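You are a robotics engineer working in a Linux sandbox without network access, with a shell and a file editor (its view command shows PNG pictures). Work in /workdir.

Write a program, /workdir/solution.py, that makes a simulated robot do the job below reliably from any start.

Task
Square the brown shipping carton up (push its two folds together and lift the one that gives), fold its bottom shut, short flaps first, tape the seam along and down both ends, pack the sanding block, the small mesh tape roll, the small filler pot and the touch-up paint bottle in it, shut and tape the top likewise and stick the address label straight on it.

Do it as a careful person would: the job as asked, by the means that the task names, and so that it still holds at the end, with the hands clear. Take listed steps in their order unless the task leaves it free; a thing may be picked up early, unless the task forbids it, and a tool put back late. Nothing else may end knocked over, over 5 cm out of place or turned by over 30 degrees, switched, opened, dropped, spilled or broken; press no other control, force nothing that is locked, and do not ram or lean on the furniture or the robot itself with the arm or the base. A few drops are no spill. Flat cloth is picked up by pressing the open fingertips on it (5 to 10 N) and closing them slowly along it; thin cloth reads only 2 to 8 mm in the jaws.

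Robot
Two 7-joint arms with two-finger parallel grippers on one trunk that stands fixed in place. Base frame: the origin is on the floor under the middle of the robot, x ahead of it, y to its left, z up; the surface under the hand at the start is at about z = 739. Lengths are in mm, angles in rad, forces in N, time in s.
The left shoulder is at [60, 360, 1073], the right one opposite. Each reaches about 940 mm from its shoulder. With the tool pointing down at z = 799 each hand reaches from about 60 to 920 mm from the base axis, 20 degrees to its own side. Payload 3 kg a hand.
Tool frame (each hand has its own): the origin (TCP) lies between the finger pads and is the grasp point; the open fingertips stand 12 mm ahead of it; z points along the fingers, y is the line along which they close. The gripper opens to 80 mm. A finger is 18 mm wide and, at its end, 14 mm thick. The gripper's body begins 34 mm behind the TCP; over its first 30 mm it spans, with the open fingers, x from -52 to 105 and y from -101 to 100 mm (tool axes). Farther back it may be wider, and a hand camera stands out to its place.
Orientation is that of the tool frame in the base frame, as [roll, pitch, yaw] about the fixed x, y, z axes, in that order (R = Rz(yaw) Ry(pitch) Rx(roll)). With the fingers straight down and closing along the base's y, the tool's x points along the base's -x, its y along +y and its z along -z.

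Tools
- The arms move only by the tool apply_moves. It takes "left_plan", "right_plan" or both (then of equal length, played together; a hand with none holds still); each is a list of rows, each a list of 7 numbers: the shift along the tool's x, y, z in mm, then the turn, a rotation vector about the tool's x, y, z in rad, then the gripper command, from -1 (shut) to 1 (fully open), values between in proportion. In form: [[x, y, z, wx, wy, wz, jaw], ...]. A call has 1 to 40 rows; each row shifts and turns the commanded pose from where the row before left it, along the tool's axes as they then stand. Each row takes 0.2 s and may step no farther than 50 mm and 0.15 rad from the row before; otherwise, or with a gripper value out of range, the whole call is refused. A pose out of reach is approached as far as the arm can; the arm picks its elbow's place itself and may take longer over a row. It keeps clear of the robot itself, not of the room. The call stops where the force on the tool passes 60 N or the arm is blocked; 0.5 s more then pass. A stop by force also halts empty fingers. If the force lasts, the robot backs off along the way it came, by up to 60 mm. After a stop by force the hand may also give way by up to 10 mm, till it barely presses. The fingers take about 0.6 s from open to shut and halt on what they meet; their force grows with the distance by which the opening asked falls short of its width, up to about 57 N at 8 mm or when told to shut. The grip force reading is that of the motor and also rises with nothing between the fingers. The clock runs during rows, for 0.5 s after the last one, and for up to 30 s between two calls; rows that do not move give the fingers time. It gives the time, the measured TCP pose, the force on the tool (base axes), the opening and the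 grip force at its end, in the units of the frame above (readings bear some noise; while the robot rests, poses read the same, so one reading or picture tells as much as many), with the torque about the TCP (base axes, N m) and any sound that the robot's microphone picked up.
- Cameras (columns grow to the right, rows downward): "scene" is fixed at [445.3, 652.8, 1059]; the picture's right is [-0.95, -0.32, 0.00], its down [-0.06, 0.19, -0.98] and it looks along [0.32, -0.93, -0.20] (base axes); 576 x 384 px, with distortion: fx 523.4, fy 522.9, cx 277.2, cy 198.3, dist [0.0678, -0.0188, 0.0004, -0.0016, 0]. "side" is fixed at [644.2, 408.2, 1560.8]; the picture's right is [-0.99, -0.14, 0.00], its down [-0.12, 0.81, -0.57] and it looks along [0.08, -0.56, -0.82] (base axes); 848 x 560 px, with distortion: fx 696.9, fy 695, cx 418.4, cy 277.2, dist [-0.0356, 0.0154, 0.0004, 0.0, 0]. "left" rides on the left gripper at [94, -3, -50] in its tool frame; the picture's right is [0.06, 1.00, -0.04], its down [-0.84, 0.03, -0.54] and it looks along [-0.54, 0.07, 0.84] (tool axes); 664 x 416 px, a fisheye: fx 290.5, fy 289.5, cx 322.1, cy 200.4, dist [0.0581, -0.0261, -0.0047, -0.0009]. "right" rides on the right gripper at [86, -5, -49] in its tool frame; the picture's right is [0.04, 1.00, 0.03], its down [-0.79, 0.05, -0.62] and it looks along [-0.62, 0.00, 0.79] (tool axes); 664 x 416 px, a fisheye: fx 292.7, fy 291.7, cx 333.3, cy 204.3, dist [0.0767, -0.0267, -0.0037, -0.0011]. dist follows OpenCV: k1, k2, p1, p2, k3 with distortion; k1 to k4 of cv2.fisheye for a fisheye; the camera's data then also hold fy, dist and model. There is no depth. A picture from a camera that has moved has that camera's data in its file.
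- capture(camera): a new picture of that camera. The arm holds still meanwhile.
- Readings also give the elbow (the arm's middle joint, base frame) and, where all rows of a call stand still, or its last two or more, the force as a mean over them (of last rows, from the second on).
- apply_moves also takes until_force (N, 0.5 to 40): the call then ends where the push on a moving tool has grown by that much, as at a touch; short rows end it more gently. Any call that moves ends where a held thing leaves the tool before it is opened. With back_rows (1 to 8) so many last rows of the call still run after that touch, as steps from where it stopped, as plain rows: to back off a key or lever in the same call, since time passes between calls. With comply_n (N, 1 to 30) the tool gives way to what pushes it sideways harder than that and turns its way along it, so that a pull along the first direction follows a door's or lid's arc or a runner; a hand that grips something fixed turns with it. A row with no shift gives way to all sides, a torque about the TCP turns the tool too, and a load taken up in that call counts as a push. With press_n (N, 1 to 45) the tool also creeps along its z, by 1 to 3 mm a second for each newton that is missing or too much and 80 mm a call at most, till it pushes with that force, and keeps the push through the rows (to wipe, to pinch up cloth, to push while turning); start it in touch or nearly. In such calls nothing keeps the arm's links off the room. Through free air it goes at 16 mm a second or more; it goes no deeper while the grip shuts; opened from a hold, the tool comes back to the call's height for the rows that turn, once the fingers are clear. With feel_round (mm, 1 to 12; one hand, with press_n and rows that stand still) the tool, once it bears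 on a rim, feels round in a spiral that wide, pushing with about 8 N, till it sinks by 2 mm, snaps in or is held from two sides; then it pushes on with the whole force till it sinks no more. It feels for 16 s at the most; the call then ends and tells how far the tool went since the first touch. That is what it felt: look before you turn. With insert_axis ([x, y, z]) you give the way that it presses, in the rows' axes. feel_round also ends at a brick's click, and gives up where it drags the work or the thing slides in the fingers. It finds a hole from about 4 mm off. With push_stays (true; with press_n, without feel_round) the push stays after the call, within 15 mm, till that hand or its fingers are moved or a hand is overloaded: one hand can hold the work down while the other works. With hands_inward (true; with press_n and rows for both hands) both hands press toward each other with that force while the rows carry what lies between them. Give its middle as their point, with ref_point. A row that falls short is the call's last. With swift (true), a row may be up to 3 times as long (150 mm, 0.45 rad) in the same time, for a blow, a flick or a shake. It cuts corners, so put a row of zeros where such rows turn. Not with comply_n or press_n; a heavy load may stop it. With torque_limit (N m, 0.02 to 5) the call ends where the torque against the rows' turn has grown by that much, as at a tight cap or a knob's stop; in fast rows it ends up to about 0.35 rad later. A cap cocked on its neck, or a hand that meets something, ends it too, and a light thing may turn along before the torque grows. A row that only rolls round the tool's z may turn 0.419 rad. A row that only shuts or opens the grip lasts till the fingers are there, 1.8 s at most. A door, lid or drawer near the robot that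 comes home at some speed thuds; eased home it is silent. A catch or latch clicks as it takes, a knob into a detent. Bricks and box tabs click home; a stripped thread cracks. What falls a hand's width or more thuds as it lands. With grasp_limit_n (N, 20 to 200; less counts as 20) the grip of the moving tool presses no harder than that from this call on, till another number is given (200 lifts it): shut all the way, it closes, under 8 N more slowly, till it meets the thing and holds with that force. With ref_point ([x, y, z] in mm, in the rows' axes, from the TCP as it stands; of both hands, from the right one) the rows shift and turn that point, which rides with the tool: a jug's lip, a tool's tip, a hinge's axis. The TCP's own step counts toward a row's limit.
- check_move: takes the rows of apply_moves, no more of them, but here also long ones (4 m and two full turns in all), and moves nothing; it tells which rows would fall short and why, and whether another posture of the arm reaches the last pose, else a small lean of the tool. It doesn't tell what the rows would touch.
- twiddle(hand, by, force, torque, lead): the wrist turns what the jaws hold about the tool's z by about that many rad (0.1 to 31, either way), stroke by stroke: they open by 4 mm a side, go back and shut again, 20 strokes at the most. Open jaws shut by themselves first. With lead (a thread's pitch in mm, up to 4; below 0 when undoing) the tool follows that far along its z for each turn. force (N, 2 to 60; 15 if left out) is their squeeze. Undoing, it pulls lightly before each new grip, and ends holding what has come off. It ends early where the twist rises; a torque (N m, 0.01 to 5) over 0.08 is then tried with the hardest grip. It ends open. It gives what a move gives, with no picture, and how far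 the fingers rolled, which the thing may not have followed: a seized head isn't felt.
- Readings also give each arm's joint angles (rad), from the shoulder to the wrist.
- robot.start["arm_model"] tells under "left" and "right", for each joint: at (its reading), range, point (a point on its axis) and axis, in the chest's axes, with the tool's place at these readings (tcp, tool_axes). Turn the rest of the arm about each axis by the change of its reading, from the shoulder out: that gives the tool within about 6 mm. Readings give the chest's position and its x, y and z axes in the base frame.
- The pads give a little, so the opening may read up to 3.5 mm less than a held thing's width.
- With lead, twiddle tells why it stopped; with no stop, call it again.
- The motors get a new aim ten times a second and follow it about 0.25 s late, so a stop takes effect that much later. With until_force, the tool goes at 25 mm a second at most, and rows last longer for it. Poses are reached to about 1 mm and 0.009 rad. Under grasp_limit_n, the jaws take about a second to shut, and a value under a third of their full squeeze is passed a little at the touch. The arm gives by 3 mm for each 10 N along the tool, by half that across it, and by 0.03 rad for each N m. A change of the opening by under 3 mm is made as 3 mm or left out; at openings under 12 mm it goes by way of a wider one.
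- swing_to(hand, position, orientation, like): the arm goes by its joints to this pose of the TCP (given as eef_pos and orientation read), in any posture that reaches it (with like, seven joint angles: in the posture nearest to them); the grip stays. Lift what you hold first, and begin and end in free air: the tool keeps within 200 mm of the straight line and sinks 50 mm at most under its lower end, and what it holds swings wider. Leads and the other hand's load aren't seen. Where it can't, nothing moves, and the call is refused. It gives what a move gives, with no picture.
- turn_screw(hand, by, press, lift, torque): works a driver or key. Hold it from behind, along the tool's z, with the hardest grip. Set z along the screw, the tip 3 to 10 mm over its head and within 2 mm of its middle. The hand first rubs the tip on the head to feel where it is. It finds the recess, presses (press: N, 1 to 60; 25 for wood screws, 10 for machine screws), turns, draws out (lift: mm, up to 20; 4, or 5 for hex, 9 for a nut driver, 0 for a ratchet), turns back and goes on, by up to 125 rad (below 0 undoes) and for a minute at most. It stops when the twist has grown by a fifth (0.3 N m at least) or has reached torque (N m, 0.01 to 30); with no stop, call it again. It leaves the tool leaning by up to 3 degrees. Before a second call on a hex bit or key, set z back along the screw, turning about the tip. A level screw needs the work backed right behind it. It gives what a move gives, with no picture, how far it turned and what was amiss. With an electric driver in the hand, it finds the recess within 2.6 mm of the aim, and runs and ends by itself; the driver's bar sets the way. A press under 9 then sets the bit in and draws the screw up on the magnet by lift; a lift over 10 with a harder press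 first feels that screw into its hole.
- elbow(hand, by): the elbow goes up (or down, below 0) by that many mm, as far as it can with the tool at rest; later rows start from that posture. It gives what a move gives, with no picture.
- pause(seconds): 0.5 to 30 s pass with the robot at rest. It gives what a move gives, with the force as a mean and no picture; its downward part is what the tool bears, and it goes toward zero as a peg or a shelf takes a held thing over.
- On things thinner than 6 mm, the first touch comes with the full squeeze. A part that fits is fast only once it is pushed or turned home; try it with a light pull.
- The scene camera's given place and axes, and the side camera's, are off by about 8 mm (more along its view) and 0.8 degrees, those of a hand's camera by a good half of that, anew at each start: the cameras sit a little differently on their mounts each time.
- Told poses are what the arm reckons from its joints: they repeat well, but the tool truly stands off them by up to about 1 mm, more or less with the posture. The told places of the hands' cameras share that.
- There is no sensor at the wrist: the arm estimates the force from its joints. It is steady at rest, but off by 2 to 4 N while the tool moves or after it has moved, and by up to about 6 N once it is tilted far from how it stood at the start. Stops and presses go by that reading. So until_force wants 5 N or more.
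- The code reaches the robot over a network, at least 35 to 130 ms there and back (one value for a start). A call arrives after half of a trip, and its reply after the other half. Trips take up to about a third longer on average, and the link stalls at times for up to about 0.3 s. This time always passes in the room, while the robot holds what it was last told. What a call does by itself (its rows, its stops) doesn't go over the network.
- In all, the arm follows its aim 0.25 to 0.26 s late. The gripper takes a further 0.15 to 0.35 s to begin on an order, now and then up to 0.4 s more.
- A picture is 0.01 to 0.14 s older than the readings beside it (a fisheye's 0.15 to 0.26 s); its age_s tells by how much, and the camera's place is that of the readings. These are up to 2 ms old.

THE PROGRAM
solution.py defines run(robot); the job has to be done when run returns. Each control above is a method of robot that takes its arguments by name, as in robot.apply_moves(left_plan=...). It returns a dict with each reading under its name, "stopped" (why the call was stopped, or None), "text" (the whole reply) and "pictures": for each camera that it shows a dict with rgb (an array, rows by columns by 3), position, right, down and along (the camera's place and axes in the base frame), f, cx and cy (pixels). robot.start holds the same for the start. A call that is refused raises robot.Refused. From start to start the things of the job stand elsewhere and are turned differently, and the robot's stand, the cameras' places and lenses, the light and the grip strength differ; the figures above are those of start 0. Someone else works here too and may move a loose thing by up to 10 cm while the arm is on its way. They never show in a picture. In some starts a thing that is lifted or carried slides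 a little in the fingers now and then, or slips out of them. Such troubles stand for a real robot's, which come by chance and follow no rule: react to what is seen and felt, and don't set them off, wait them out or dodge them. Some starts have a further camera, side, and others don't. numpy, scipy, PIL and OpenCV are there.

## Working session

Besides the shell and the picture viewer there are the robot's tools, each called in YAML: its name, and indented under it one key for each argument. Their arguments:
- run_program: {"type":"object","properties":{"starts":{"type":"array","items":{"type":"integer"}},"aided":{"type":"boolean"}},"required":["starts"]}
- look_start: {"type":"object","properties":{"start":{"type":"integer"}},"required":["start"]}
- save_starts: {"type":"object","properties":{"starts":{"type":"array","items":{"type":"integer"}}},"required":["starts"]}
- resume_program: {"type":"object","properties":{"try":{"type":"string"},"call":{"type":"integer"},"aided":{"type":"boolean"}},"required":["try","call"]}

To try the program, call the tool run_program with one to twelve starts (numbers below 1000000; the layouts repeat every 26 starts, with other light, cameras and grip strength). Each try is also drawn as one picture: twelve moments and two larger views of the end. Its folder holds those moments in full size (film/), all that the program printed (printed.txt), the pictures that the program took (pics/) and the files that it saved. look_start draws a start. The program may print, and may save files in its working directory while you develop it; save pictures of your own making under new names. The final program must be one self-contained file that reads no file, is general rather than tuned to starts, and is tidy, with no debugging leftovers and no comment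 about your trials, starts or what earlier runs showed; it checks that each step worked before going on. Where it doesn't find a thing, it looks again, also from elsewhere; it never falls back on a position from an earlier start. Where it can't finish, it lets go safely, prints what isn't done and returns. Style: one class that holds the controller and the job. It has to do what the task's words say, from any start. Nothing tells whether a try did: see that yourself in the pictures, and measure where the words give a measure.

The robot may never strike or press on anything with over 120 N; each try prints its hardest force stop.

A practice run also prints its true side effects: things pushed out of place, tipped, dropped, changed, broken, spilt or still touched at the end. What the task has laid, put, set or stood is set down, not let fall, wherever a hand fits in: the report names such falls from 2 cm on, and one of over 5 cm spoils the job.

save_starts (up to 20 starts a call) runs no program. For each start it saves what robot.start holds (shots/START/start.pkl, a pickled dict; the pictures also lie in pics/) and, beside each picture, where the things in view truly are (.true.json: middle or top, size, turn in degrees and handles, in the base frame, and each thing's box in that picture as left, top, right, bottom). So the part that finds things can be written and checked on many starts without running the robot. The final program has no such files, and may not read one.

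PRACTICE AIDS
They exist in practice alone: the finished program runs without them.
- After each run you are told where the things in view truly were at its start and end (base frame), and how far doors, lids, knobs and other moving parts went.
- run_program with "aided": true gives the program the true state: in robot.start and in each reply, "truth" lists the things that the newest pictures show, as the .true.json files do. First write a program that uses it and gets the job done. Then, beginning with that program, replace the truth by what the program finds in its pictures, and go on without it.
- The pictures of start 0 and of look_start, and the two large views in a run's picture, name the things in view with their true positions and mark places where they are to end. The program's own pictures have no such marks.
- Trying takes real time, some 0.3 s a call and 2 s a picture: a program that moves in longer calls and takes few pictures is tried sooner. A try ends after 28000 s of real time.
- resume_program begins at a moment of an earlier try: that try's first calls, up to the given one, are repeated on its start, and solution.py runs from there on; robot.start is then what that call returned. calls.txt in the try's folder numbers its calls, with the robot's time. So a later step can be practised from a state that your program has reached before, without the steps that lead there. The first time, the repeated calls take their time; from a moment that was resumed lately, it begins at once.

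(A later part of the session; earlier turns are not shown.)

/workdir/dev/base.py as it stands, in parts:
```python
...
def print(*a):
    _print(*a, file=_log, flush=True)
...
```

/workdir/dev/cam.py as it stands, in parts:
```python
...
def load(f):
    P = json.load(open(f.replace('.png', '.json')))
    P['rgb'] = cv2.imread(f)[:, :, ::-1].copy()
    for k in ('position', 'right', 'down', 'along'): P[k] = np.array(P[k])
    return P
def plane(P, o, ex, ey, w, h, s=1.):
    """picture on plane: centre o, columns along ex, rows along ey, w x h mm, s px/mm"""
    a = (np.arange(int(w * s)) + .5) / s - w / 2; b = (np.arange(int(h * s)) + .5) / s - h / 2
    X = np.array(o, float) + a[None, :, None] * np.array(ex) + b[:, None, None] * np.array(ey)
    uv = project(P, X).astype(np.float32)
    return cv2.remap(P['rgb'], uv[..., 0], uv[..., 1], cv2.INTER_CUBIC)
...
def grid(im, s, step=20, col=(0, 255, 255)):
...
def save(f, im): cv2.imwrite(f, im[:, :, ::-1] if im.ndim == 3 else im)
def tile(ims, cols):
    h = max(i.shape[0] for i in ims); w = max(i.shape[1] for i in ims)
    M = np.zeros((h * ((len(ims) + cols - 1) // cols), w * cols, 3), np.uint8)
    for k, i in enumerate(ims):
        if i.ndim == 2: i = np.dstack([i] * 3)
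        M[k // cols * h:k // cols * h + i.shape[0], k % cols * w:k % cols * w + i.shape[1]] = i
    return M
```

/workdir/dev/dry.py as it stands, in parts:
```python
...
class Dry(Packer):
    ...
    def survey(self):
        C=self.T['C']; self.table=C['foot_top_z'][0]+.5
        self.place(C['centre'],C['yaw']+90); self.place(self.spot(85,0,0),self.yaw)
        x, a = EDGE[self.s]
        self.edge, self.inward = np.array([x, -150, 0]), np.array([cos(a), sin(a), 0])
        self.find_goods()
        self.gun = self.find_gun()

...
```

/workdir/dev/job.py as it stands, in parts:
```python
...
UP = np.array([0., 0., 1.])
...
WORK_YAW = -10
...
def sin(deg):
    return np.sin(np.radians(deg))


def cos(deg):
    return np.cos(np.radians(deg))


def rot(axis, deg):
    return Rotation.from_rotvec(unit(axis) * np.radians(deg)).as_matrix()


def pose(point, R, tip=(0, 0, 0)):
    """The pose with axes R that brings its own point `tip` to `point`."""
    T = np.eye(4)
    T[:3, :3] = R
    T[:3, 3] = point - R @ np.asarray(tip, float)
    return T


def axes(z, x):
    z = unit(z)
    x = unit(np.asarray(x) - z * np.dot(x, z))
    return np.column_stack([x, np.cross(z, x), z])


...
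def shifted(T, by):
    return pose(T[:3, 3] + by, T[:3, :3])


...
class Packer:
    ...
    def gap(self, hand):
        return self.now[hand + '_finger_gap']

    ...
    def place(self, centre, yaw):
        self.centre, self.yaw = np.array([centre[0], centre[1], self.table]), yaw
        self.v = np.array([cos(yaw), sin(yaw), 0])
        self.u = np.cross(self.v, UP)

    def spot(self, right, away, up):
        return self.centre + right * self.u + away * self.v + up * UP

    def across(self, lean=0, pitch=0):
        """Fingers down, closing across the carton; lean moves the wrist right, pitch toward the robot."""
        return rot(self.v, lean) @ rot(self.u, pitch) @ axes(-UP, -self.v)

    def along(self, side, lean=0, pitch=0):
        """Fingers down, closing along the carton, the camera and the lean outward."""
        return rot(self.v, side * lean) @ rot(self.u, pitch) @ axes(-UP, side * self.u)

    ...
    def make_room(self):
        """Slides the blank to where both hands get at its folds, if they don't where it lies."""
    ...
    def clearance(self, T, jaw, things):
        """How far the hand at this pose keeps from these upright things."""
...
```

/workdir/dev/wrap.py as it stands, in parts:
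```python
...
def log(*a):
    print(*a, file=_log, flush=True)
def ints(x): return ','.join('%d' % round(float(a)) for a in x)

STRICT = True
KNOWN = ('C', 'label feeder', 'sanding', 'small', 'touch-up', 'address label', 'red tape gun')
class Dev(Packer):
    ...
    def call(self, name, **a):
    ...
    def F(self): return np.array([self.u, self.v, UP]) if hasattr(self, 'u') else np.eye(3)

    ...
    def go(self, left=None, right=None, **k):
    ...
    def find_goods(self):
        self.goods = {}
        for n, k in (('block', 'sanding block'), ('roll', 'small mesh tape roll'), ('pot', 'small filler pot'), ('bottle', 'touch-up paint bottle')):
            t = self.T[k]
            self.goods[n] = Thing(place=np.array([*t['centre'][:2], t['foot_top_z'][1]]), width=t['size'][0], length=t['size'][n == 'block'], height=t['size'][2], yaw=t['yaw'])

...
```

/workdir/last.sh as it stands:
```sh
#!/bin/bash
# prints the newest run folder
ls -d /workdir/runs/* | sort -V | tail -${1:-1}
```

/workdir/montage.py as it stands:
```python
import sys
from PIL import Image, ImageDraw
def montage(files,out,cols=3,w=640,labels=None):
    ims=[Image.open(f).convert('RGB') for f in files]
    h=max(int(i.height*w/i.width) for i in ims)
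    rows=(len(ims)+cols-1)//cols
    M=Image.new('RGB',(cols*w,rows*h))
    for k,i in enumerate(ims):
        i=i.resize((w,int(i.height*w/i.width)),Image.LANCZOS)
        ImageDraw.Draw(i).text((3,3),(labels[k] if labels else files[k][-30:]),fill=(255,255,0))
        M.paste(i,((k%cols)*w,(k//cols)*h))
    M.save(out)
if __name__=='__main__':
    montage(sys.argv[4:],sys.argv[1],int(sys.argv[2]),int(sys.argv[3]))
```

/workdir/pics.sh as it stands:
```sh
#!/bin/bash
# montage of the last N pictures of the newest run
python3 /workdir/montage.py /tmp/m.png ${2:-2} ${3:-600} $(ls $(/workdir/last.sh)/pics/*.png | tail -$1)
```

resume_program:
  try: "048_start11"
  call: 171
  aided: true

```text
start 11: the program ran to its end; ended at 396 s after 9 calls; force stops 0; side effects: none; picture: runs/049_start11/film.png
truly, at the start (base frame, mm): brown shipping carton middle [745.0, -183.0, 748.0], turned -131.0 degrees; sanding block middle [701.0, 80.0, 764.0], turned 71.0 degrees; brown shipping carton inside top [711.0, -154.0, 835.0], turned -131.0 degrees; small mesh tape roll middle [849.0, 84.0, 775.0], turned 29.0 degrees; small filler pot middle [739.0, 137.0, 778.0], turned -75.0 degrees; touch-up paint bottle middle [822.0, 8.0, 785.0], turned 43.0 degrees; address label middle [867.0, -390.0, 821.0], turned -104.0 degrees; brown shipping carton back bottom flap middle [563.0, -250.0, 758.0], turned to 0.0 degrees (shut 90.0, open 0.0); brown shipping carton right bottom flap middle [542.0, -279.0, 751.0], turned to -0.0 degrees (shut 90.0, open 0.0); brown shipping carton back wall middle [633.0, -311.0, 758.0], turned to 178.0 degrees (shut 90.0, open 0.0); touch-up goods board middle [777.0, 78.0, 752.0], turned -122.0 degrees; brown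 shipping carton front bottom flap middle [674.0, -121.0, 748.0], turned to 0.0 degrees (shut 90.0, open 0.0); brown shipping carton back top flap middle [704.0, -373.0, 758.0], turned to 0.0 degrees (shut 90.0, open 0.0); brown shipping carton left bottom flap middle [700.0, -97.0, 755.0], turned to 0.0 degrees (shut 90.0, open 0.0); brown shipping carton left wall middle [768.0, -157.0, 755.0], turned to 2.0 degrees (shut 90.0, open 0.0)
truly, at the end (base frame, mm): brown shipping carton middle [661.0, -52.0, 799.0], turned -12.0 degrees; small mesh tape roll middle [642.0, -162.0, 772.0], turned 33.0 degrees; touch-up paint bottle middle [558.0, -148.0, 787.0], turned 45.0 degrees; address label middle [867.0, -390.0, 821.0], turned -104.0 degrees; label feeder middle [892.0, -396.0, 784.0], turned -104.0 degrees; brown shipping carton right top flap middle [723.0, -155.0, 846.0], turned to 89.9 degrees (shut 90.0, open 0.0); brown shipping carton right wall middle [766.0, -163.0, 799.0], turned to 87.7 degrees (shut 90.0, open 0.0); brown shipping carton back wall middle [631.0, -223.0, 799.0], turned to 92.3 degrees (shut 90.0, open 0.0); brown shipping carton back top flap middle [640.0, -180.0, 849.0], turned to 90.2 degrees (shut 90.0, open 0.0); brown shipping carton right bottom flap middle [723.0, -155.0, 752.0], turned to 89.7 degrees (shut 90.0, open 0.0); red tape gun middle [636.0, -577.0, 775.0], turned -32.0 degrees; brown shipping carton back bottom flap middle [640.0, -180.0, 748.0], turned to 90.0 degrees (shut 90.0, open 0.0); brown shipping carton front top flap middle [652.0, -94.0, 849.0], turned to 90.2 degrees (shut 90.0, open 0.0); brown shipping carton left top flap middle [570.0, -119.0, 846.0], turned to 89.9 degrees (shut 90.0, open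 0.0); brown shipping carton front bottom flap middle [652.0, -94.0, 748.0], turned to 90.0 degrees (shut 90.0, open 0.0); brown shipping carton left wall middle [527.0, -112.0, 799.0], turned to 87.7 degrees (shut 90.0, open 0.0)
truly, parts that move: brown shipping carton back bottom flap turns from 90 (shut) to 0 (open) degrees: 0 at the start, 0 to 90 on the way, 90 at the end; brown shipping carton right bottom flap turns from 90 (shut) to 0 (open) degrees: -0 at the start, -0 to 89.7 on the way, 89.7 at the end; brown shipping carton back wall turns from 90 (shut) to 0 (open) degrees: 178 at the start, 92.2 to 178 on the way, 92.3 at the end; brown shipping carton front bottom flap turns from 90 (shut) to 0 (open) degrees: 0 at the start, 0 to 90 on the way, 90 at the end; brown shipping carton back top flap turns from 90 (shut) to 0 (open) degrees: 0 at the start, 0 to 90.2 on the way, 90.2 at the end; brown shipping carton left bottom flap turns from 90 (shut) to 0 (open) degrees: 0 at the start, 0 to 89.7 on the way, 89.7 at the end; brown shipping carton left wall turns from 90 (shut) to 0 (open) degrees: 2 at the start, 2 to 87.8 on the way, 87.7 at the end; brown shipping carton front top flap turns from 90 (shut) to 0 (open) degrees: 1.2 at the start, 0.5 to 90.2 on the way, 90.2 at the end
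```

```bash
cd /workdir && cat $(./last.sh)/log.txt | cut -c1-600; ./pics.sh 4 2 664
```

```text
== x1 t=380
172 x1:579 L 0,0,0 R 0,0,-2 | c=1,0,52 y1 th88 pot 27,94,34 t0 bottle 31,-83,40 t0 roll 26,2,26 t0 block 27,6,60 t0   
174 x1:581 L 1,-1,1 R 1,1,-2 | c=1,0,52 y1 th88   
175 x1:582 L 2,0,0 R 2,1,0 | c=1,0,52 y1 th88   
177 x1:584 L 2,0,0 R 0,-1,-1 | c=1,0,52 y1 th88   
{'name': 'address label', 'centre': [867.0, -390.0, 821.0], 'size': [76.0, 114.0, 0.0], 'yaw': -104.0, 'tilt': 0, 'foot_top_z': [821.0, 822.0], 'n': 178} {'name': 'label feeder', 'centre': [892.0, -396.0, 784.0], 'size': [120.0, 118.0, 75.0], 'yaw': -104.0, 'tilt': 0, 'foot_top_z': [746.0, 821.0], 'n': 178}
179 x1:588 L 0,1,2 R 1,0,-2 | c=1,0,52 y1 th88   
```

View /tmp/m.png

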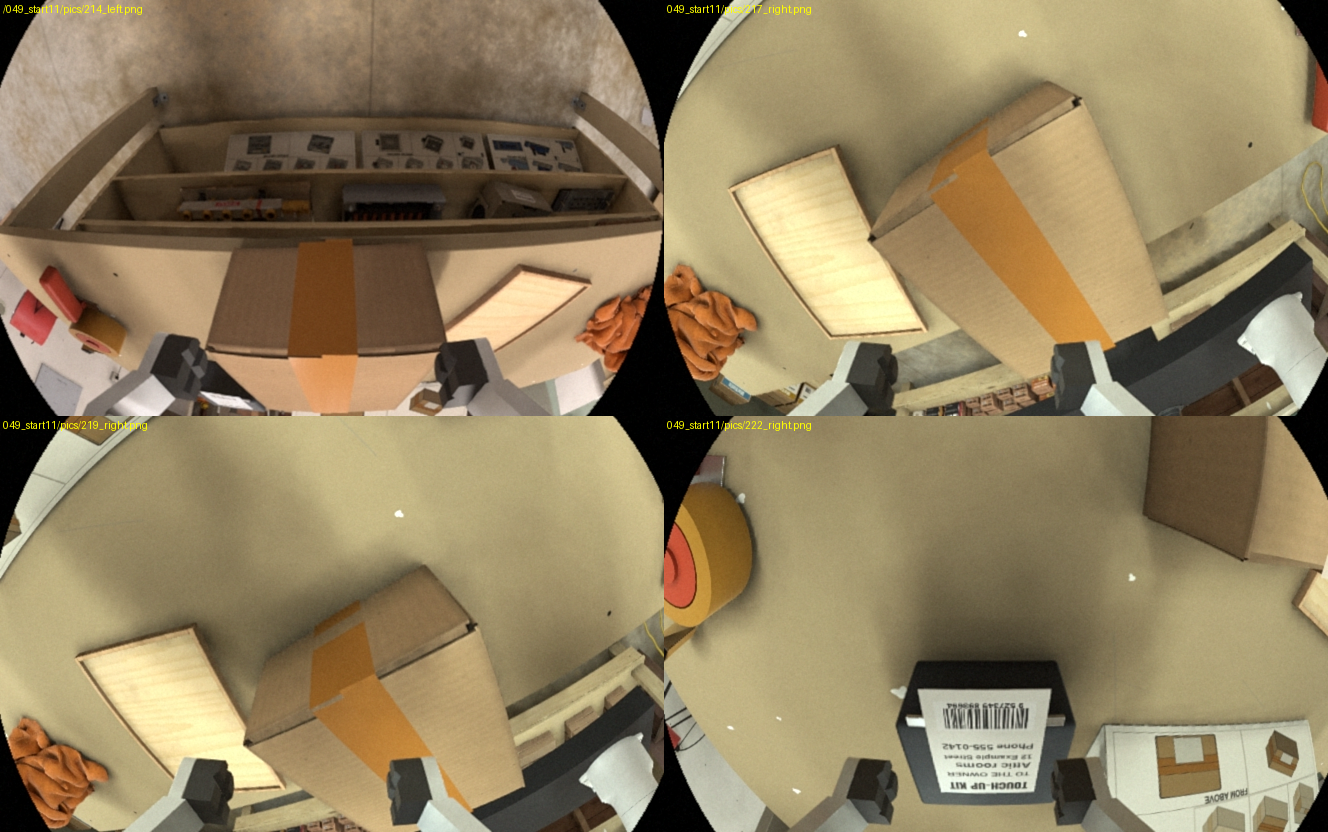

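```bash
cd /workdir && cat > /tmp/a.py <<'E'
import sys; sys.path.insert(0,'dev')
from cam import *
from job import *
D='runs/049_start11/pics/'
c=np.array([646.5,-137.5,746]); yaw=-12; v=np.array([cos(yaw),sin(yaw),0]); u=np.cross(v,UP)
ims=[]
for f,s in (('214_left',-1),('219_right',1)):
    P=load(D+f+'.png')
    ims.append(grid(plane(P,c+s*124*v+52*UP,u,-UP,200,150,3),3))
P=load(D+'217_right.png')
ims.append(grid(plane(P,c+105*UP,v,-u,280,200,2.1),2.1))
P=load(D+'222_right.png')
yaw=-14; v=np.array([cos(yaw),sin(yaw),0]); u=np.cross(v,UP)
ims.append(grid(plane(P,np.array([867,-390,821.5]),u,-v,200,150,3),3))
save('/tmp/m.png',tile(ims,2))
E
python3 /tmp/a.py; grep -n -i "snap\|rip" runs/048_start11/calls.txt | head; head -c 600 runs/048_start11/calls.txt
```

```text
1 1.6 s apply_moves
2 4.2 s apply_moves
3 6.4 s apply_moves
4 7.7 s apply_moves
5 11.3 s apply_moves
6 12.3 s apply_moves
7 13.2 s apply_moves
8 15.1 s apply_moves
9 15.8 s apply_moves
10 16.6 s apply_moves
11 23.2 s apply_moves
12 25.7 s apply_moves
13 26.9 s apply_moves
14 31.1 s apply_moves
15 34.1 s apply_moves
16 39.0 s apply_moves
17 41.0 s apply_moves
18 44.4 s apply_moves
19 46.5 s apply_moves
20 48.5 s apply_moves
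21 50.3 s apply_moves
22 51.2 s apply_moves
23 57.0 s apply_moves
24 58.4 s apply_moves
25 61.6 s apply_moves
26 62.3 s apply_moves
27 63.5 s apply_moves
28 66.0 s apply_mov
```

View /tmp/m.png

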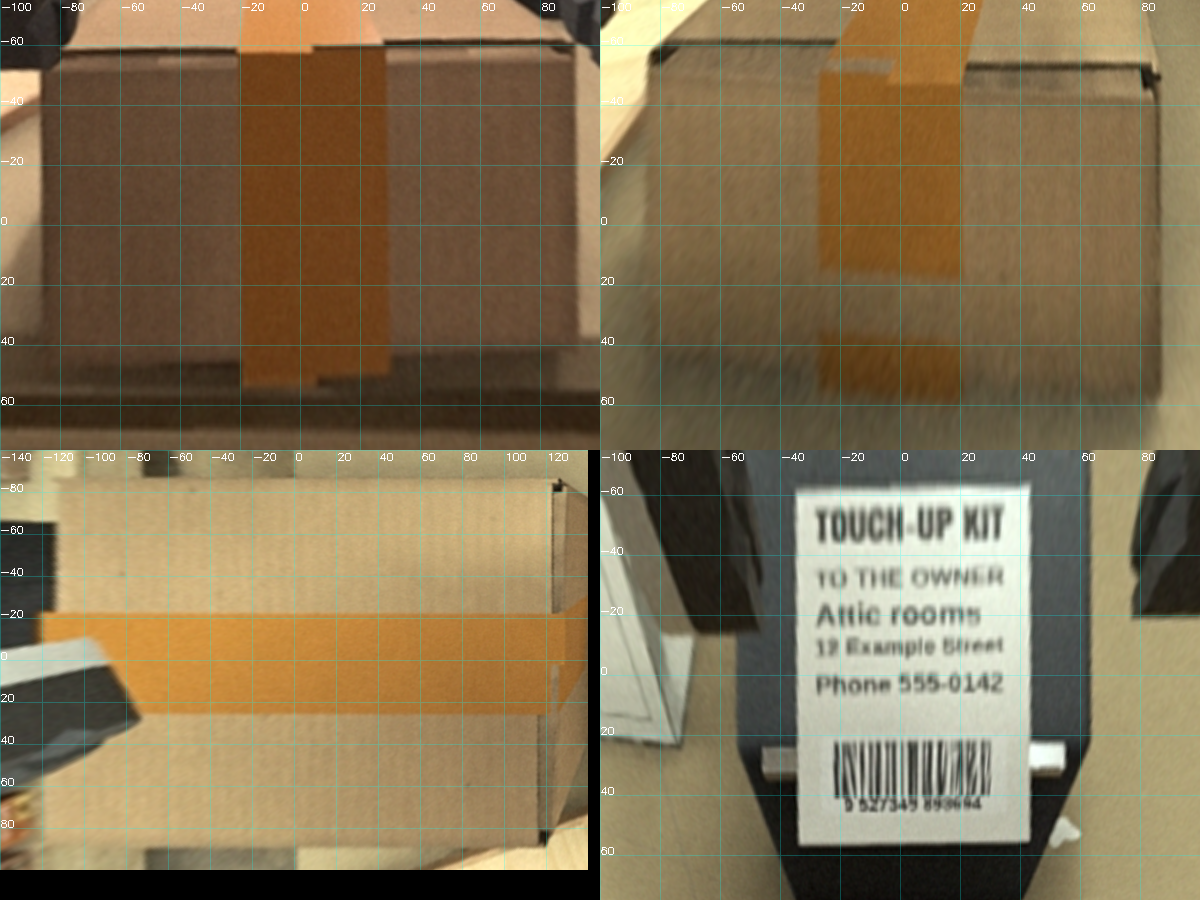

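```bash
cd /workdir && cat > dev/extra.py <<'E'

    def x0(self):
        self.find_goods()

    def cap(self, c):
        return self.call('capture', camera=c)

    def x1(self):
        L = self.T['address label']
        c = np.array(L['centre']) + .5 * UP; a = np.array([cos(L['yaw'] + 90), sin(L['yaw'] + 90), 0]); b = np.cross(a, UP)
        R = axes(a * cos(35) - UP * sin(35), b)
        def f(back, up): return pose(c - (41 + back) * a + up * UP, R, (0, 0, 12))
        self.go(right=[f(80, 150), f(35, 10), f(30, 0)], jaw={'right': 24})
        self.cap('right')
        self.go(right=f(0, 0), speed=60)
        self.cap('right')
        self.go(jaw={'right': 0}, wait=3)
        self.cap('right'); log(self.gap('right'), self.T['address label'])
        self.go(right=f(10, 10), speed=40)
        self.cap('right'); log(self.gap('right'), self.T['address label'])
        self.go(right=f(40, 30), speed=40)
        self.cap('right'); log(self.gap('right'), self.T['address label'])
        self.go(right=f(100, 120), speed=80)
        self.cap('right'); log(self.gap('right'), self.T['address label'], self.now['right_joint angles'])
        self.cap('scene')
E
sed -i "s/KNOWN = ('C', /KNOWN = ('C', 'carton leaflet', /" dev/wrap.py
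./mk.py 48 +return_again x1
```

```text
resume 048_start11 call 171
```

resume_program:
  try: "048_start11"
  call: 171
  aided: true

```text
start 11: the program ran to its end; ended at 393 s after 13 calls; force stops 0; side effects: owner label is still touched; picture: runs/050_start11/film.png
truly, at the start (base frame, mm): brown shipping carton middle [745.0, -183.0, 748.0], turned -131.0 degrees; sanding block middle [701.0, 80.0, 764.0], turned 71.0 degrees; brown shipping carton inside top [711.0, -154.0, 835.0], turned -131.0 degrees; small mesh tape roll middle [849.0, 84.0, 775.0], turned 29.0 degrees; small filler pot middle [739.0, 137.0, 778.0], turned -75.0 degrees; touch-up paint bottle middle [822.0, 8.0, 785.0], turned 43.0 degrees; address label middle [867.0, -390.0, 821.0], turned -104.0 degrees; brown shipping carton back bottom flap middle [563.0, -250.0, 758.0], turned to 0.0 degrees (shut 90.0, open 0.0); brown shipping carton right bottom flap middle [542.0, -279.0, 751.0], turned to -0.0 degrees (shut 90.0, open 0.0); brown shipping carton back wall middle [633.0, -311.0, 758.0], turned to 178.0 degrees (shut 90.0, open 0.0); touch-up goods board middle [777.0, 78.0, 752.0], turned -122.0 degrees; brown shipping carton front bottom flap middle [674.0, -121.0, 748.0], turned to 0.0 degrees (shut 90.0, open 0.0); brown shipping carton back top flap middle [704.0, -373.0, 758.0], turned to 0.0 degrees (shut 90.0, open 0.0); brown shipping carton left bottom flap middle [700.0, -97.0, 755.0], turned to 0.0 degrees (shut 90.0, open 0.0); brown shipping carton left wall middle [768.0, -157.0, 755.0], turned to 2.0 degrees (shut 90.0, open 0.0)
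truly, at the end (base frame, mm): brown shipping carton middle [661.0, -52.0, 799.0], turned -12.0 degrees; address label middle [758.0, -362.0, 910.0], turned -104.0 degrees; brown shipping carton front top flap middle [652.0, -94.0, 849.0], turned to 90.2 degrees (shut 90.0, open 0.0); brown shipping carton back top flap middle [640.0, -180.0, 849.0], turned to 90.2 degrees (shut 90.0, open 0.0); brown shipping carton back wall middle [631.0, -223.0, 799.0], turned to 92.3 degrees (shut 90.0, open 0.0); brown shipping carton right top flap middle [723.0, -155.0, 846.0], turned to 89.9 degrees (shut 90.0, open 0.0); label feeder middle [892.0, -396.0, 784.0], turned -104.0 degrees; brown shipping carton right wall middle [766.0, -163.0, 799.0], turned to 87.7 degrees (shut 90.0, open 0.0); touch-up goods board middle [784.0, 88.0, 752.0], turned -122.0 degrees; brown shipping carton left top flap middle [570.0, -119.0, 846.0], turned to 89.9 degrees (shut 90.0, open 0.0); brown shipping carton back bottom flap middle [640.0, -180.0, 748.0], turned to 90.0 degrees (shut 90.0, open 0.0); brown shipping carton front bottom flap middle [652.0, -94.0, 748.0], turned to 90.0 degrees (shut 90.0, open 0.0); red tape gun middle [636.0, -577.0, 775.0], turned -32.0 degrees; brown shipping carton left wall middle [527.0, -112.0, 799.0], turned to 87.7 degrees (shut 90.0, open 0.0)
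truly, parts that move: brown shipping carton back bottom flap turns from 90 (shut) to 0 (open) degrees: 0 at the start, 0 to 90 on the way, 90 at the end; brown shipping carton right bottom flap turns from 90 (shut) to 0 (open) degrees: -0 at the start, -0 to -0 on the way, -0 at the end; brown shipping carton back wall turns from 90 (shut) to 0 (open) degrees: 178 at the start, 92.3 to 178 on the way, 92.3 at the end; brown shipping carton front bottom flap turns from 90 (shut) to 0 (open) degrees: 0 at the start, 0 to 90 on the way, 90 at the end; brown shipping carton back top flap turns from 90 (shut) to 0 (open) degrees: 0 at the start, 0 to 90.2 on the way, 90.2 at the end; brown shipping carton left bottom flap turns from 90 (shut) to 0 (open) degrees: 0 at the start, 0 to 0 on the way, 0 at the end; brown shipping carton left wall turns from 90 (shut) to 0 (open) degrees: 2 at the start, 2 to 87.7 on the way, 87.7 at the end; brown shipping carton front top flap turns from 90 (shut) to 0 (open) degrees: 90.2 at the start, 90.2 to 90.2 on the way, 90.2 at the end
```

```bash
cd /workdir && cat $(./last.sh)/log.txt | cut -c1-400; ./pics.sh 7 3 500
```

```text
== x1 t=380
172 x1:583 L 2,1,2 R 1,-2,-1 | c=1,0,52 y1 th88   
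174 x1:585 L 1,0,1 R 0,-1,-1 | c=1,0,52 y1 th88   
176 x1:587 L 1,1,2 R 1,2,18 | c=1,0,52 y1 th88 gun 236,126,-73 roller 14,246,120 label 197,275,84 t0 y-1   
0.3 {'name': 'address label', 'centre': [870.0, -390.0, 831.0], 'size': [76.0, 114.0, 0.0], 'yaw': -104.0, 'tilt': 0, 'foot_top_z': [821.0, 842.0], 'n': 177}
178 x1:589 L 1,1,1 R 3,0,4 | c=1,0,52 y1 th88 gun 237,122,-61 roller 13,234,121 label 196,262,86 t25 y-1   
0.3 {'name': 'address label', 'centre': [855.0, -386.0, 838.0], 'size': [76.0, 114.0, 0.0], 'yaw': -104.0, 'tilt': 33, 'foot_top_z': [821.0, 854.0], 'n': 179}
180 x1:591 L 2,1,1 R 3,-1,1 | c=1,0,52 y1 th88 gun 236,120,-23 roller 13,203,139 label 196,232,94 t19 y-1   
0.3 {'name': 'address label', 'centre': [828.0, -380.0, 841.0], 'size': [76.0, 114.0, 0.0], 'yaw': -104.0, 'tilt': 19, 'foot_top_z': [821.0, 861.0], 'n': 181}
182 x1:593 L 2,0,1 R 1,-1,-1 | c=1,0,52 y1 th88 gun 236,158,77 roller 12,144,228 label 195,160,164 t47 y-1   
0.3 {'name': 'address label', 'centre': [758.0, -362.0, 910.0], 'size': [76.0, 114.0, 0.0], 'yaw': -104.0, 'tilt': 47, 'foot_top_z': [870.0, 950.0], 'n': 183} [-0.702, 0.463, 0.716, 2.053, -2.248, 0.435, 0.586]
```

View /tmp/m.png

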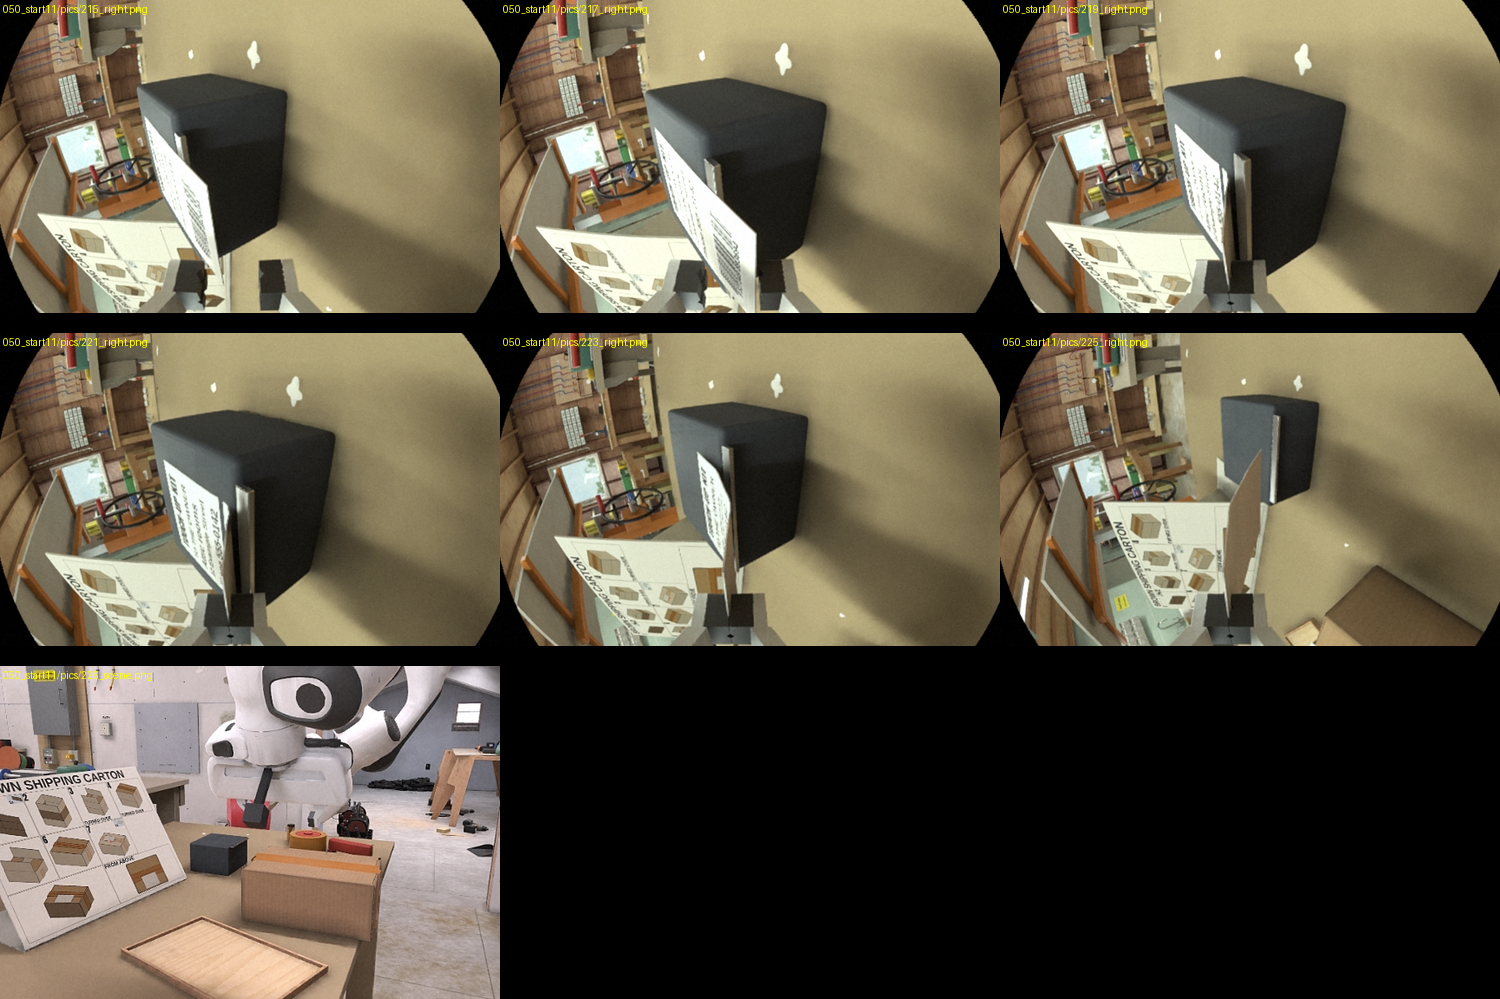

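```bash
cd /workdir && cat > dev/extra.py <<'E'

    def x0(self):
        self.find_goods()

    def cap(self, c):
        return self.call('capture', camera=c)

    def x1(self):
        L = self.T['address label']
        c = np.array(L['centre']) + .5 * UP; a = np.array([cos(L['yaw'] + 90), sin(L['yaw'] + 90), 0]); b = np.cross(a, UP)
        R = axes(a * cos(35) - UP * sin(35), b)
        def f(back, up): return pose(c - (41 + back) * a + up * UP, R, (0, 0, 12))
        def g(v, up, p=45): return pose(self.spot(43, v, 105 + up), self.along(1, 0, 90 - p), (0, 0, 12))
        def see(): self.cap('right'); L = self.T['address label']; log('   ', ints(self.F() @ (L['centre'] - self.centre)), L['yaw'], L['tilt'], L['foot_top_z'])
        self.go(self.home['left'], [f(80, 150), f(35, 10), f(30, 0)], jaw={'right': 24})
        self.go(right=[f(0, 0), f(-3, 13)], speed=60)
        self.go(jaw={'right': 0}, wait=3)
        self.go(right=[f(10, 30), f(60, 140)], speed=80)
        self.go(right=[g(-16, 120), g(-16, 85)])
        see()
        self.go(right=[g(-17, 78), g(-36, 50)], speed=40)
        see()
        self.go(right=[g(-46, 22)], speed=40)
        see()
        self.go(jaw={'right': 14}, wait=3)
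        see()
        self.go(right=[g(-62, 34), g(-80, 40)], speed=40)
        see()
        def pr(v, up): return pose(self.spot(43, v, 105 + up), self.across(), (0, 0, 12))
        self.go(right=[g(-80, 80), pr(25, 40)], jaw={'right': 30})
        see()
        for v in (28, -10, -48):
            self.go(right=[pr(v, 12), pr(v, -4)], speed=60)
            self.go(right=[pr(v, 12)], speed=60)
        self.go(right=pr(0, 60))
        see()
        self.cap('scene')
E
./mk.py 48 +return_again x1
```

```text
resume 048_start11 call 171
```

resume_program:
  try: "048_start11"
  call: 171
  aided: true

```text
start 11: the program ran to its end; ended at 413 s after 25 calls; force stops 0; side effects: none; picture: runs/051_start11/film.png
truly, at the start (base frame, mm): brown shipping carton middle [745.0, -183.0, 748.0], turned -131.0 degrees; sanding block middle [701.0, 80.0, 764.0], turned 71.0 degrees; brown shipping carton inside top [711.0, -154.0, 835.0], turned -131.0 degrees; small mesh tape roll middle [849.0, 84.0, 775.0], turned 29.0 degrees; small filler pot middle [739.0, 137.0, 778.0], turned -75.0 degrees; touch-up paint bottle middle [822.0, 8.0, 785.0], turned 43.0 degrees; address label middle [867.0, -390.0, 821.0], turned -104.0 degrees; brown shipping carton back bottom flap middle [563.0, -250.0, 758.0], turned to 0.0 degrees (shut 90.0, open 0.0); brown shipping carton right bottom flap middle [542.0, -279.0, 751.0], turned to -0.0 degrees (shut 90.0, open 0.0); brown shipping carton back wall middle [633.0, -311.0, 758.0], turned to 178.0 degrees (shut 90.0, open 0.0); touch-up goods board middle [777.0, 78.0, 752.0], turned -122.0 degrees; brown shipping carton front bottom flap middle [674.0, -121.0, 748.0], turned to 0.0 degrees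 (shut 90.0, open 0.0); brown shipping carton back top flap middle [704.0, -373.0, 758.0], turned to 0.0 degrees (shut 90.0, open 0.0); brown shipping carton left bottom flap middle [700.0, -97.0, 755.0], turned to 0.0 degrees (shut 90.0, open 0.0); brown shipping carton left wall middle [768.0, -157.0, 755.0], turned to 2.0 degrees (shut 90.0, open 0.0)
truly, at the end (base frame, mm): brown shipping carton middle [660.0, -51.0, 799.0], turned -12.0 degrees; address label middle [626.0, -177.0, 851.0], turned -103.0 degrees; brown shipping carton back top flap middle [639.0, -180.0, 849.0], turned to 90.1 degrees (shut 90.0, open 0.0); brown shipping carton front top flap middle [651.0, -93.0, 849.0], turned to 90.1 degrees (shut 90.0, open 0.0); brown shipping carton right top flap middle [722.0, -155.0, 846.0], turned to 89.9 degrees (shut 90.0, open 0.0); brown shipping carton left top flap middle [568.0, -118.0, 846.0], turned to 89.9 degrees (shut 90.0, open 0.0); brown shipping carton back wall middle [630.0, -222.0, 799.0], turned to 92.3 degrees (shut 90.0, open 0.0); brown shipping carton right wall middle [764.0, -162.0, 799.0], turned to 87.7 degrees (shut 90.0, open 0.0); brown shipping carton left wall middle [526.0, -111.0, 799.0], turned to 87.7 degrees (shut 90.0, open 0.0); brown shipping carton front bottom flap middle [651.0, -93.0, 748.0], turned to 90.0 degrees (shut 90.0, open 0.0); touch-up goods board middle [784.0, 88.0, 752.0], turned -122.0 degrees; label feeder middle [892.0, -396.0, 784.0], turned -104.0 degrees; red tape gun middle [636.0, -577.0, 775.0], turned -32.0 degrees
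truly, parts that move: brown shipping carton back bottom flap turns from 90 (shut) to 0 (open) degrees: 0 at the start, 0 to 90 on the way, 90 at the end; brown shipping carton right bottom flap turns from 90 (shut) to 0 (open) degrees: -0 at the start, -0 to -0 on the way, -0 at the end; brown shipping carton back wall turns from 90 (shut) to 0 (open) degrees: 178 at the start, 92.3 to 178 on the way, 92.3 at the end; brown shipping carton front bottom flap turns from 90 (shut) to 0 (open) degrees: 0 at the start, 0 to 90 on the way, 90 at the end; brown shipping carton back top flap turns from 90 (shut) to 0 (open) degrees: 0 at the start, 0 to 90.2 on the way, 90.1 at the end; brown shipping carton left bottom flap turns from 90 (shut) to 0 (open) degrees: 0 at the start, 0 to 0 on the way, 0 at the end; brown shipping carton left wall turns from 90 (shut) to 0 (open) degrees: 2 at the start, 2 to 87.7 on the way, 87.7 at the end; brown shipping carton front top flap turns from 90 (shut) to 0 (open) degrees: 90.2 at the start, 90.1 to 90.2 on the way, 90.1 at the end
```

```bash
cd /workdir && cat $(./last.sh)/log.txt | sed 's/gun [^ ]* roller [^ ]*//' | cut -c1-400; ./pics.sh 8 3 500
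```

```text
== x1 t=380
172 x1:585 L 2,1,1 R 1,-1,0 | c=1,0,52 y1 th88   
173 x1:586 L 1,0,1 R 1,-1,0 | c=1,0,52 y1 th88 label 197,273,80 t0 y-1   
174 x1:587 L 1,0,1 R 1,-1,0 | c=1,0,52 y1 th88  label 197,275,86 t0 y-1   
175 x1:588 L 2,-1,1 R 2,-1,0 | c=1,0,52 y1 th88  label 197,199,184 t47 y-1   
176 x1:589 L 1,1,0 R 0,-2,0 | c=1,0,52 y1 th88  label 43,8,156 t55 y0   
    43,8,156 -103.0 55 [857.0, 947.0]
178 x1:591 L 1,1,1 R 0,-1,-1 | c=1,0,52 y1 th88  label 44,1,136 t32 y0   
    44,1,136 -103.0 32 [851.0, 913.0]
180 x1:593 L 2,0,0 R 0,-1,0 | c=0,0,52 y1 th88  label 44,-4,122 t7 y0   
    44,-5,122 -103.0 7 [851.0, 885.0]
182 x1:595 L 1,0,0 R 0,-1,0 | c=0,0,52 y1 th88 label 44,-7,118 t9 y0   
    44,-7,118 -103.0 9 [851.0, 880.0]
184 x1:597 L 1,0,0 R 0,-2,-1 | c=1,-1,52 y1 th88 label 44,-11,104 t0 y0   
    44,-11,104 -103.0 0 [851.0, 852.0]
186 x1:600 L 2,0,1 R -1,-1,-1 | c=1,-1,52 y1 th88   
    44,-11,104 -103.0 0 [851.0, 852.0]
188 x1:603 L 2,1,0 R 1,-1,6 | c=0,-1,52 y1 th88   
189 x1:604 L 1,2,0 R -1,0,-2 | c=0,-1,52 y1 th88   
190 x1:603 L 1,1,0 R 2,-3,8 | c=0,-1,52 y1 th88   
191 x1:604 L 1,1,0 R -1,1,-1 | c=0,-1,52 y1 th88   
192 x1:603 L 1,0,1 R 2,0,6 | c=0,-1,52 y1 th88   
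193 x1:604 L 1,0,1 R 1,0,-2 | c=0,-1,52 y1 th88   
194 x1:605 L 1,0,0 R 0,-2,-4 | c=0,-1,52 y1 th88   
    44,-10,104 -103.0 0 [851.0, 852.0]
```

View /tmp/m.png

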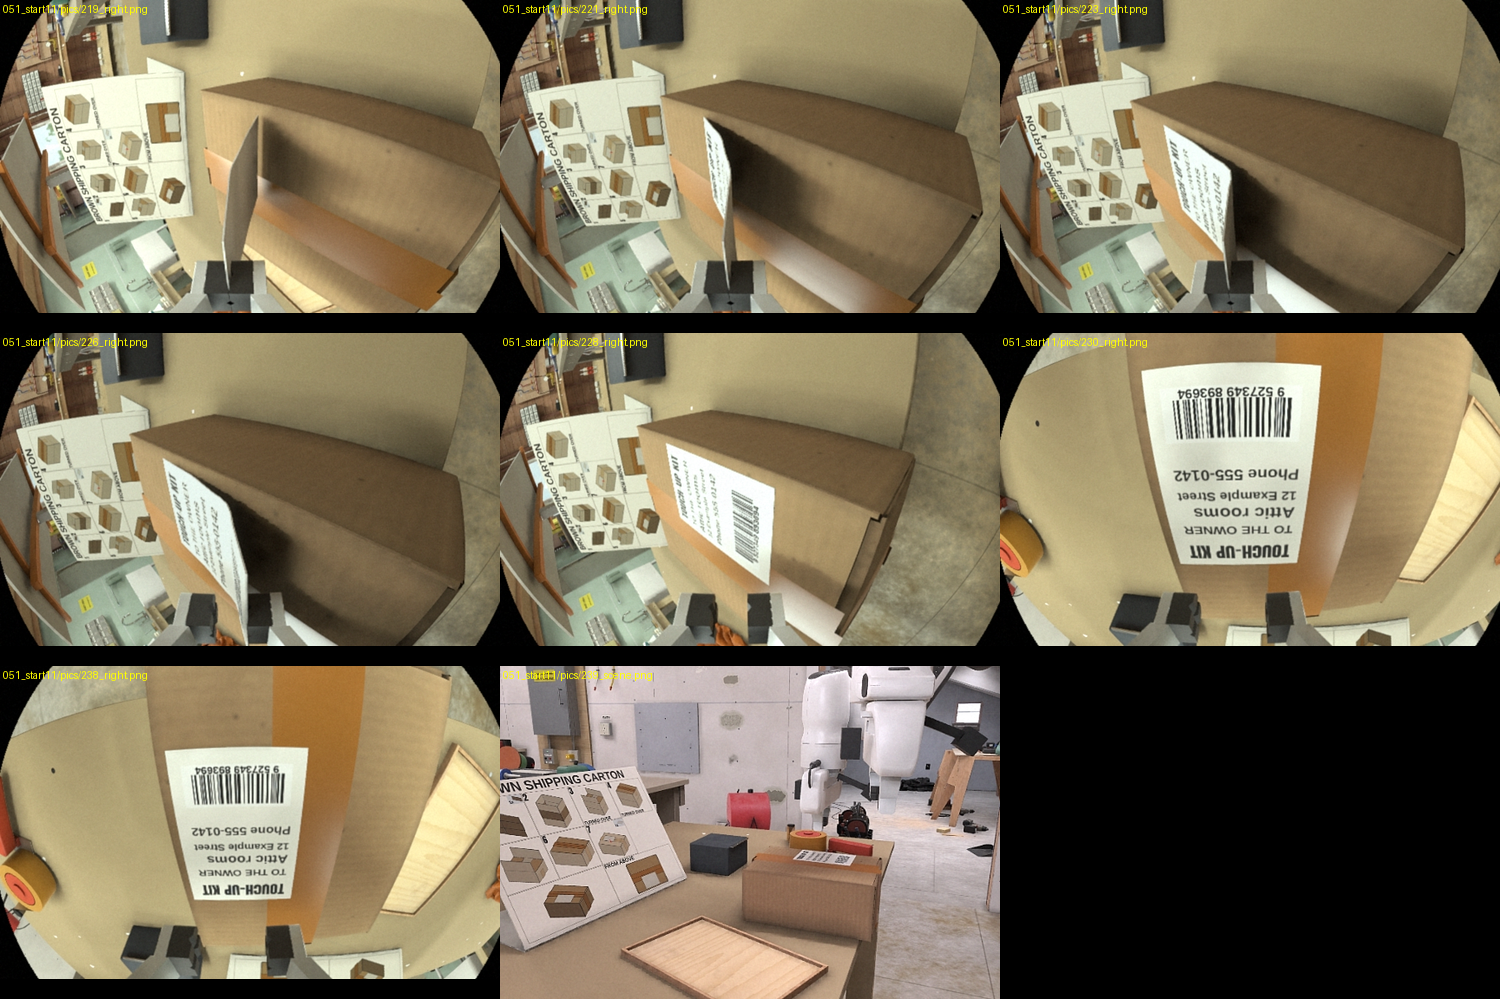

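```bash
cd /workdir
cat > /tmp/a.py <<'E'
import sys; sys.path.insert(0,'dev')
from dry import *
for s in range(13):
    d=Dry(s); d.survey(); d.make_room(); d.place(d.site,WORK_YAW)
    F=np.array([d.u,d.v,UP]); L=d.T.get('address label')
    B=d.T['touch-up goods board']
    cs=np.array([np.array(B['centre'])+rot(UP,B['yaw'])@[a*B['size'][0]/2,b*B['size'][1]/2,0] for a in np.linspace(-1,1,21) for b in np.linspace(-1,1,21)])
    p=(cs-d.centre)@F.T; m=abs(p[:,1])<124
    o=' site %s edge %d tray u %s'%(d.site[:2].round(),(d.site-d.edge)@d.inward,p[m,0].max().round() if m.any() else None)
    if L:
        a=np.array([cos(L['yaw']+90),sin(L['yaw']+90),0])
        o+=' tip %s dir %d'%((F@(np.array(L['centre'])-41*a-d.centre))[:2].round(),L['yaw']+90-WORK_YAW)
        if 'red tape gun' in d.T: o+=' gun %s'%(F@(d.gun[0]-d.centre))[:2].round()
    print(s,o)
E
python3 /tmp/a.py
```

```text
0  site [ 627. -150.] edge 111 tray u -157.0 tip [215. 217.] dir -1 gun [408. 105.]
1  site [ 602. -175.] edge 114 tray u -161.0 tip [250. 225.] dir -2Traceback (most recent call last):
  File "/tmp/a.py", line 6, in <module>
    B=d.T['touch-up goods board']
      ~~~^^^^^^^^^^^^^^^^^^^^^^^^
KeyError: 'touch-up goods board'
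```

```bash
cd /workdir && sed -i "s/B=d.T\['touch-up goods board'\]/B=d.T.get('touch-up goods board',dict(centre=[0,0,0],yaw=0,size=[0,0]))/" /tmp/a.py; python3 /tmp/a.py
```

```text
0  site [ 627. -150.] edge 111 tray u -157.0 tip [215. 217.] dir -1 gun [408. 105.]
1  site [ 602. -175.] edge 114 tray u -161.0 tip [250. 225.] dir -2
2  site [ 645. -126.] edge 108 tray u None tip [176. 242.] dir -7
3  site [ 653. -120.] edge 99 tray u None tip [ 94. 222.] dir -9
4  site [ 645. -127.] edge 105 tray u None tip [159. 259.] dir 10
5  site [ 642. -131.] edge 99 tray u -203.0 tip [122. 232.] dir 11
6  site [ 646. -128.] edge 123 tray u None tip [148. 232.] dir -8
7  site [670. -95.] edge 94 tray u None tip [ 93. 265.] dir 23
8  site [ 644. -129.] edge 136 tray u -294.0 tip [105. 221.] dir 14 gun [320. 116.]
9  site [ 644. -128.] edge 129 tray u -203.0 tip [131. 211.] dir -7 gun [378. 111.]
10  site [ 645. -127.] edge 103 tray u None tip [ 43. 263.] dir 10 gun [245. 124.]
11  site [ 645. -145.] edge 96 tray u -133.0 tip [200. 220.] dir -4
12  site [ 649. -104.] edge 104 tray u None tip [ 42. 250.] dir 8
```

```bash
cd /workdir && cat > /tmp/a.py <<'E'
import sys; sys.path.insert(0,'dev')
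from dry import *
d=Dry(0); d.table=0; d.place([0,0],0)
box=Thing(place=d.spot(0,0,105),width=248,length=178,yaw=0); tab=Thing(place=d.spot(0,0,0),width=3000,length=2000,yaw=0)
for u,v,dr in ((42,250,8),(94,222,-9),(105,221,14),(131,211,-7),(0,250,8),(40,220,0),(0,220,-8),(-30,270,10)):
    a=rot(UP,dr)@d.v; b=np.cross(a,UP); best=[]
    fe=Thing(place=d.spot(u,v,75)+68*a,width=120,length=118,yaw=dr)
    for p in range(35,66,5):
        o=[]
        for ph in range(0,91,10):
            R=axes(a*cos(p)-UP*sin(p),b)@rot([0,1,0],-ph)
            T=pose(d.spot(u,v,73)+22*b,R,(0,0,12))
            c=min(d.clearance(T,24,[box,tab]),d.clearance(shifted(T,30*b),24,[box,tab]))
            if c>6: o.append(ph)
        best.append((p,o[:1]))
    print(u,v,dr,best)
E
python3 /tmp/a.py
```

```text
42 250 8 [(35, [30]), (40, [30]), (45, [30]), (50, [30]), (55, [30]), (60, [30]), (65, [0])]
94 222 -9 [(35, [30]), (40, [30]), (45, [30]), (50, [30]), (55, [30]), (60, [30]), (65, [30])]
105 221 14 [(35, [0]), (40, [0]), (45, [0]), (50, [0]), (55, [0]), (60, [0]), (65, [0])]
131 211 -7 [(35, [0]), (40, [0]), (45, [0]), (50, [0]), (55, [0]), (60, [0]), (65, [0])]
0 250 8 [(35, []), (40, []), (45, [50]), (50, [50]), (55, [50]), (60, [30]), (65, [0])]
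40 220 0 [(35, []), (40, []), (45, []), (50, []), (55, []), (60, []), (65, [])]
0 220 -8 [(35, []), (40, []), (45, []), (50, []), (55, []), (60, []), (65, [])]
-30 270 10 [(35, [30]), (40, [30]), (45, [30]), (50, [30]), (55, [30]), (60, [0]), (65, [0])]
```

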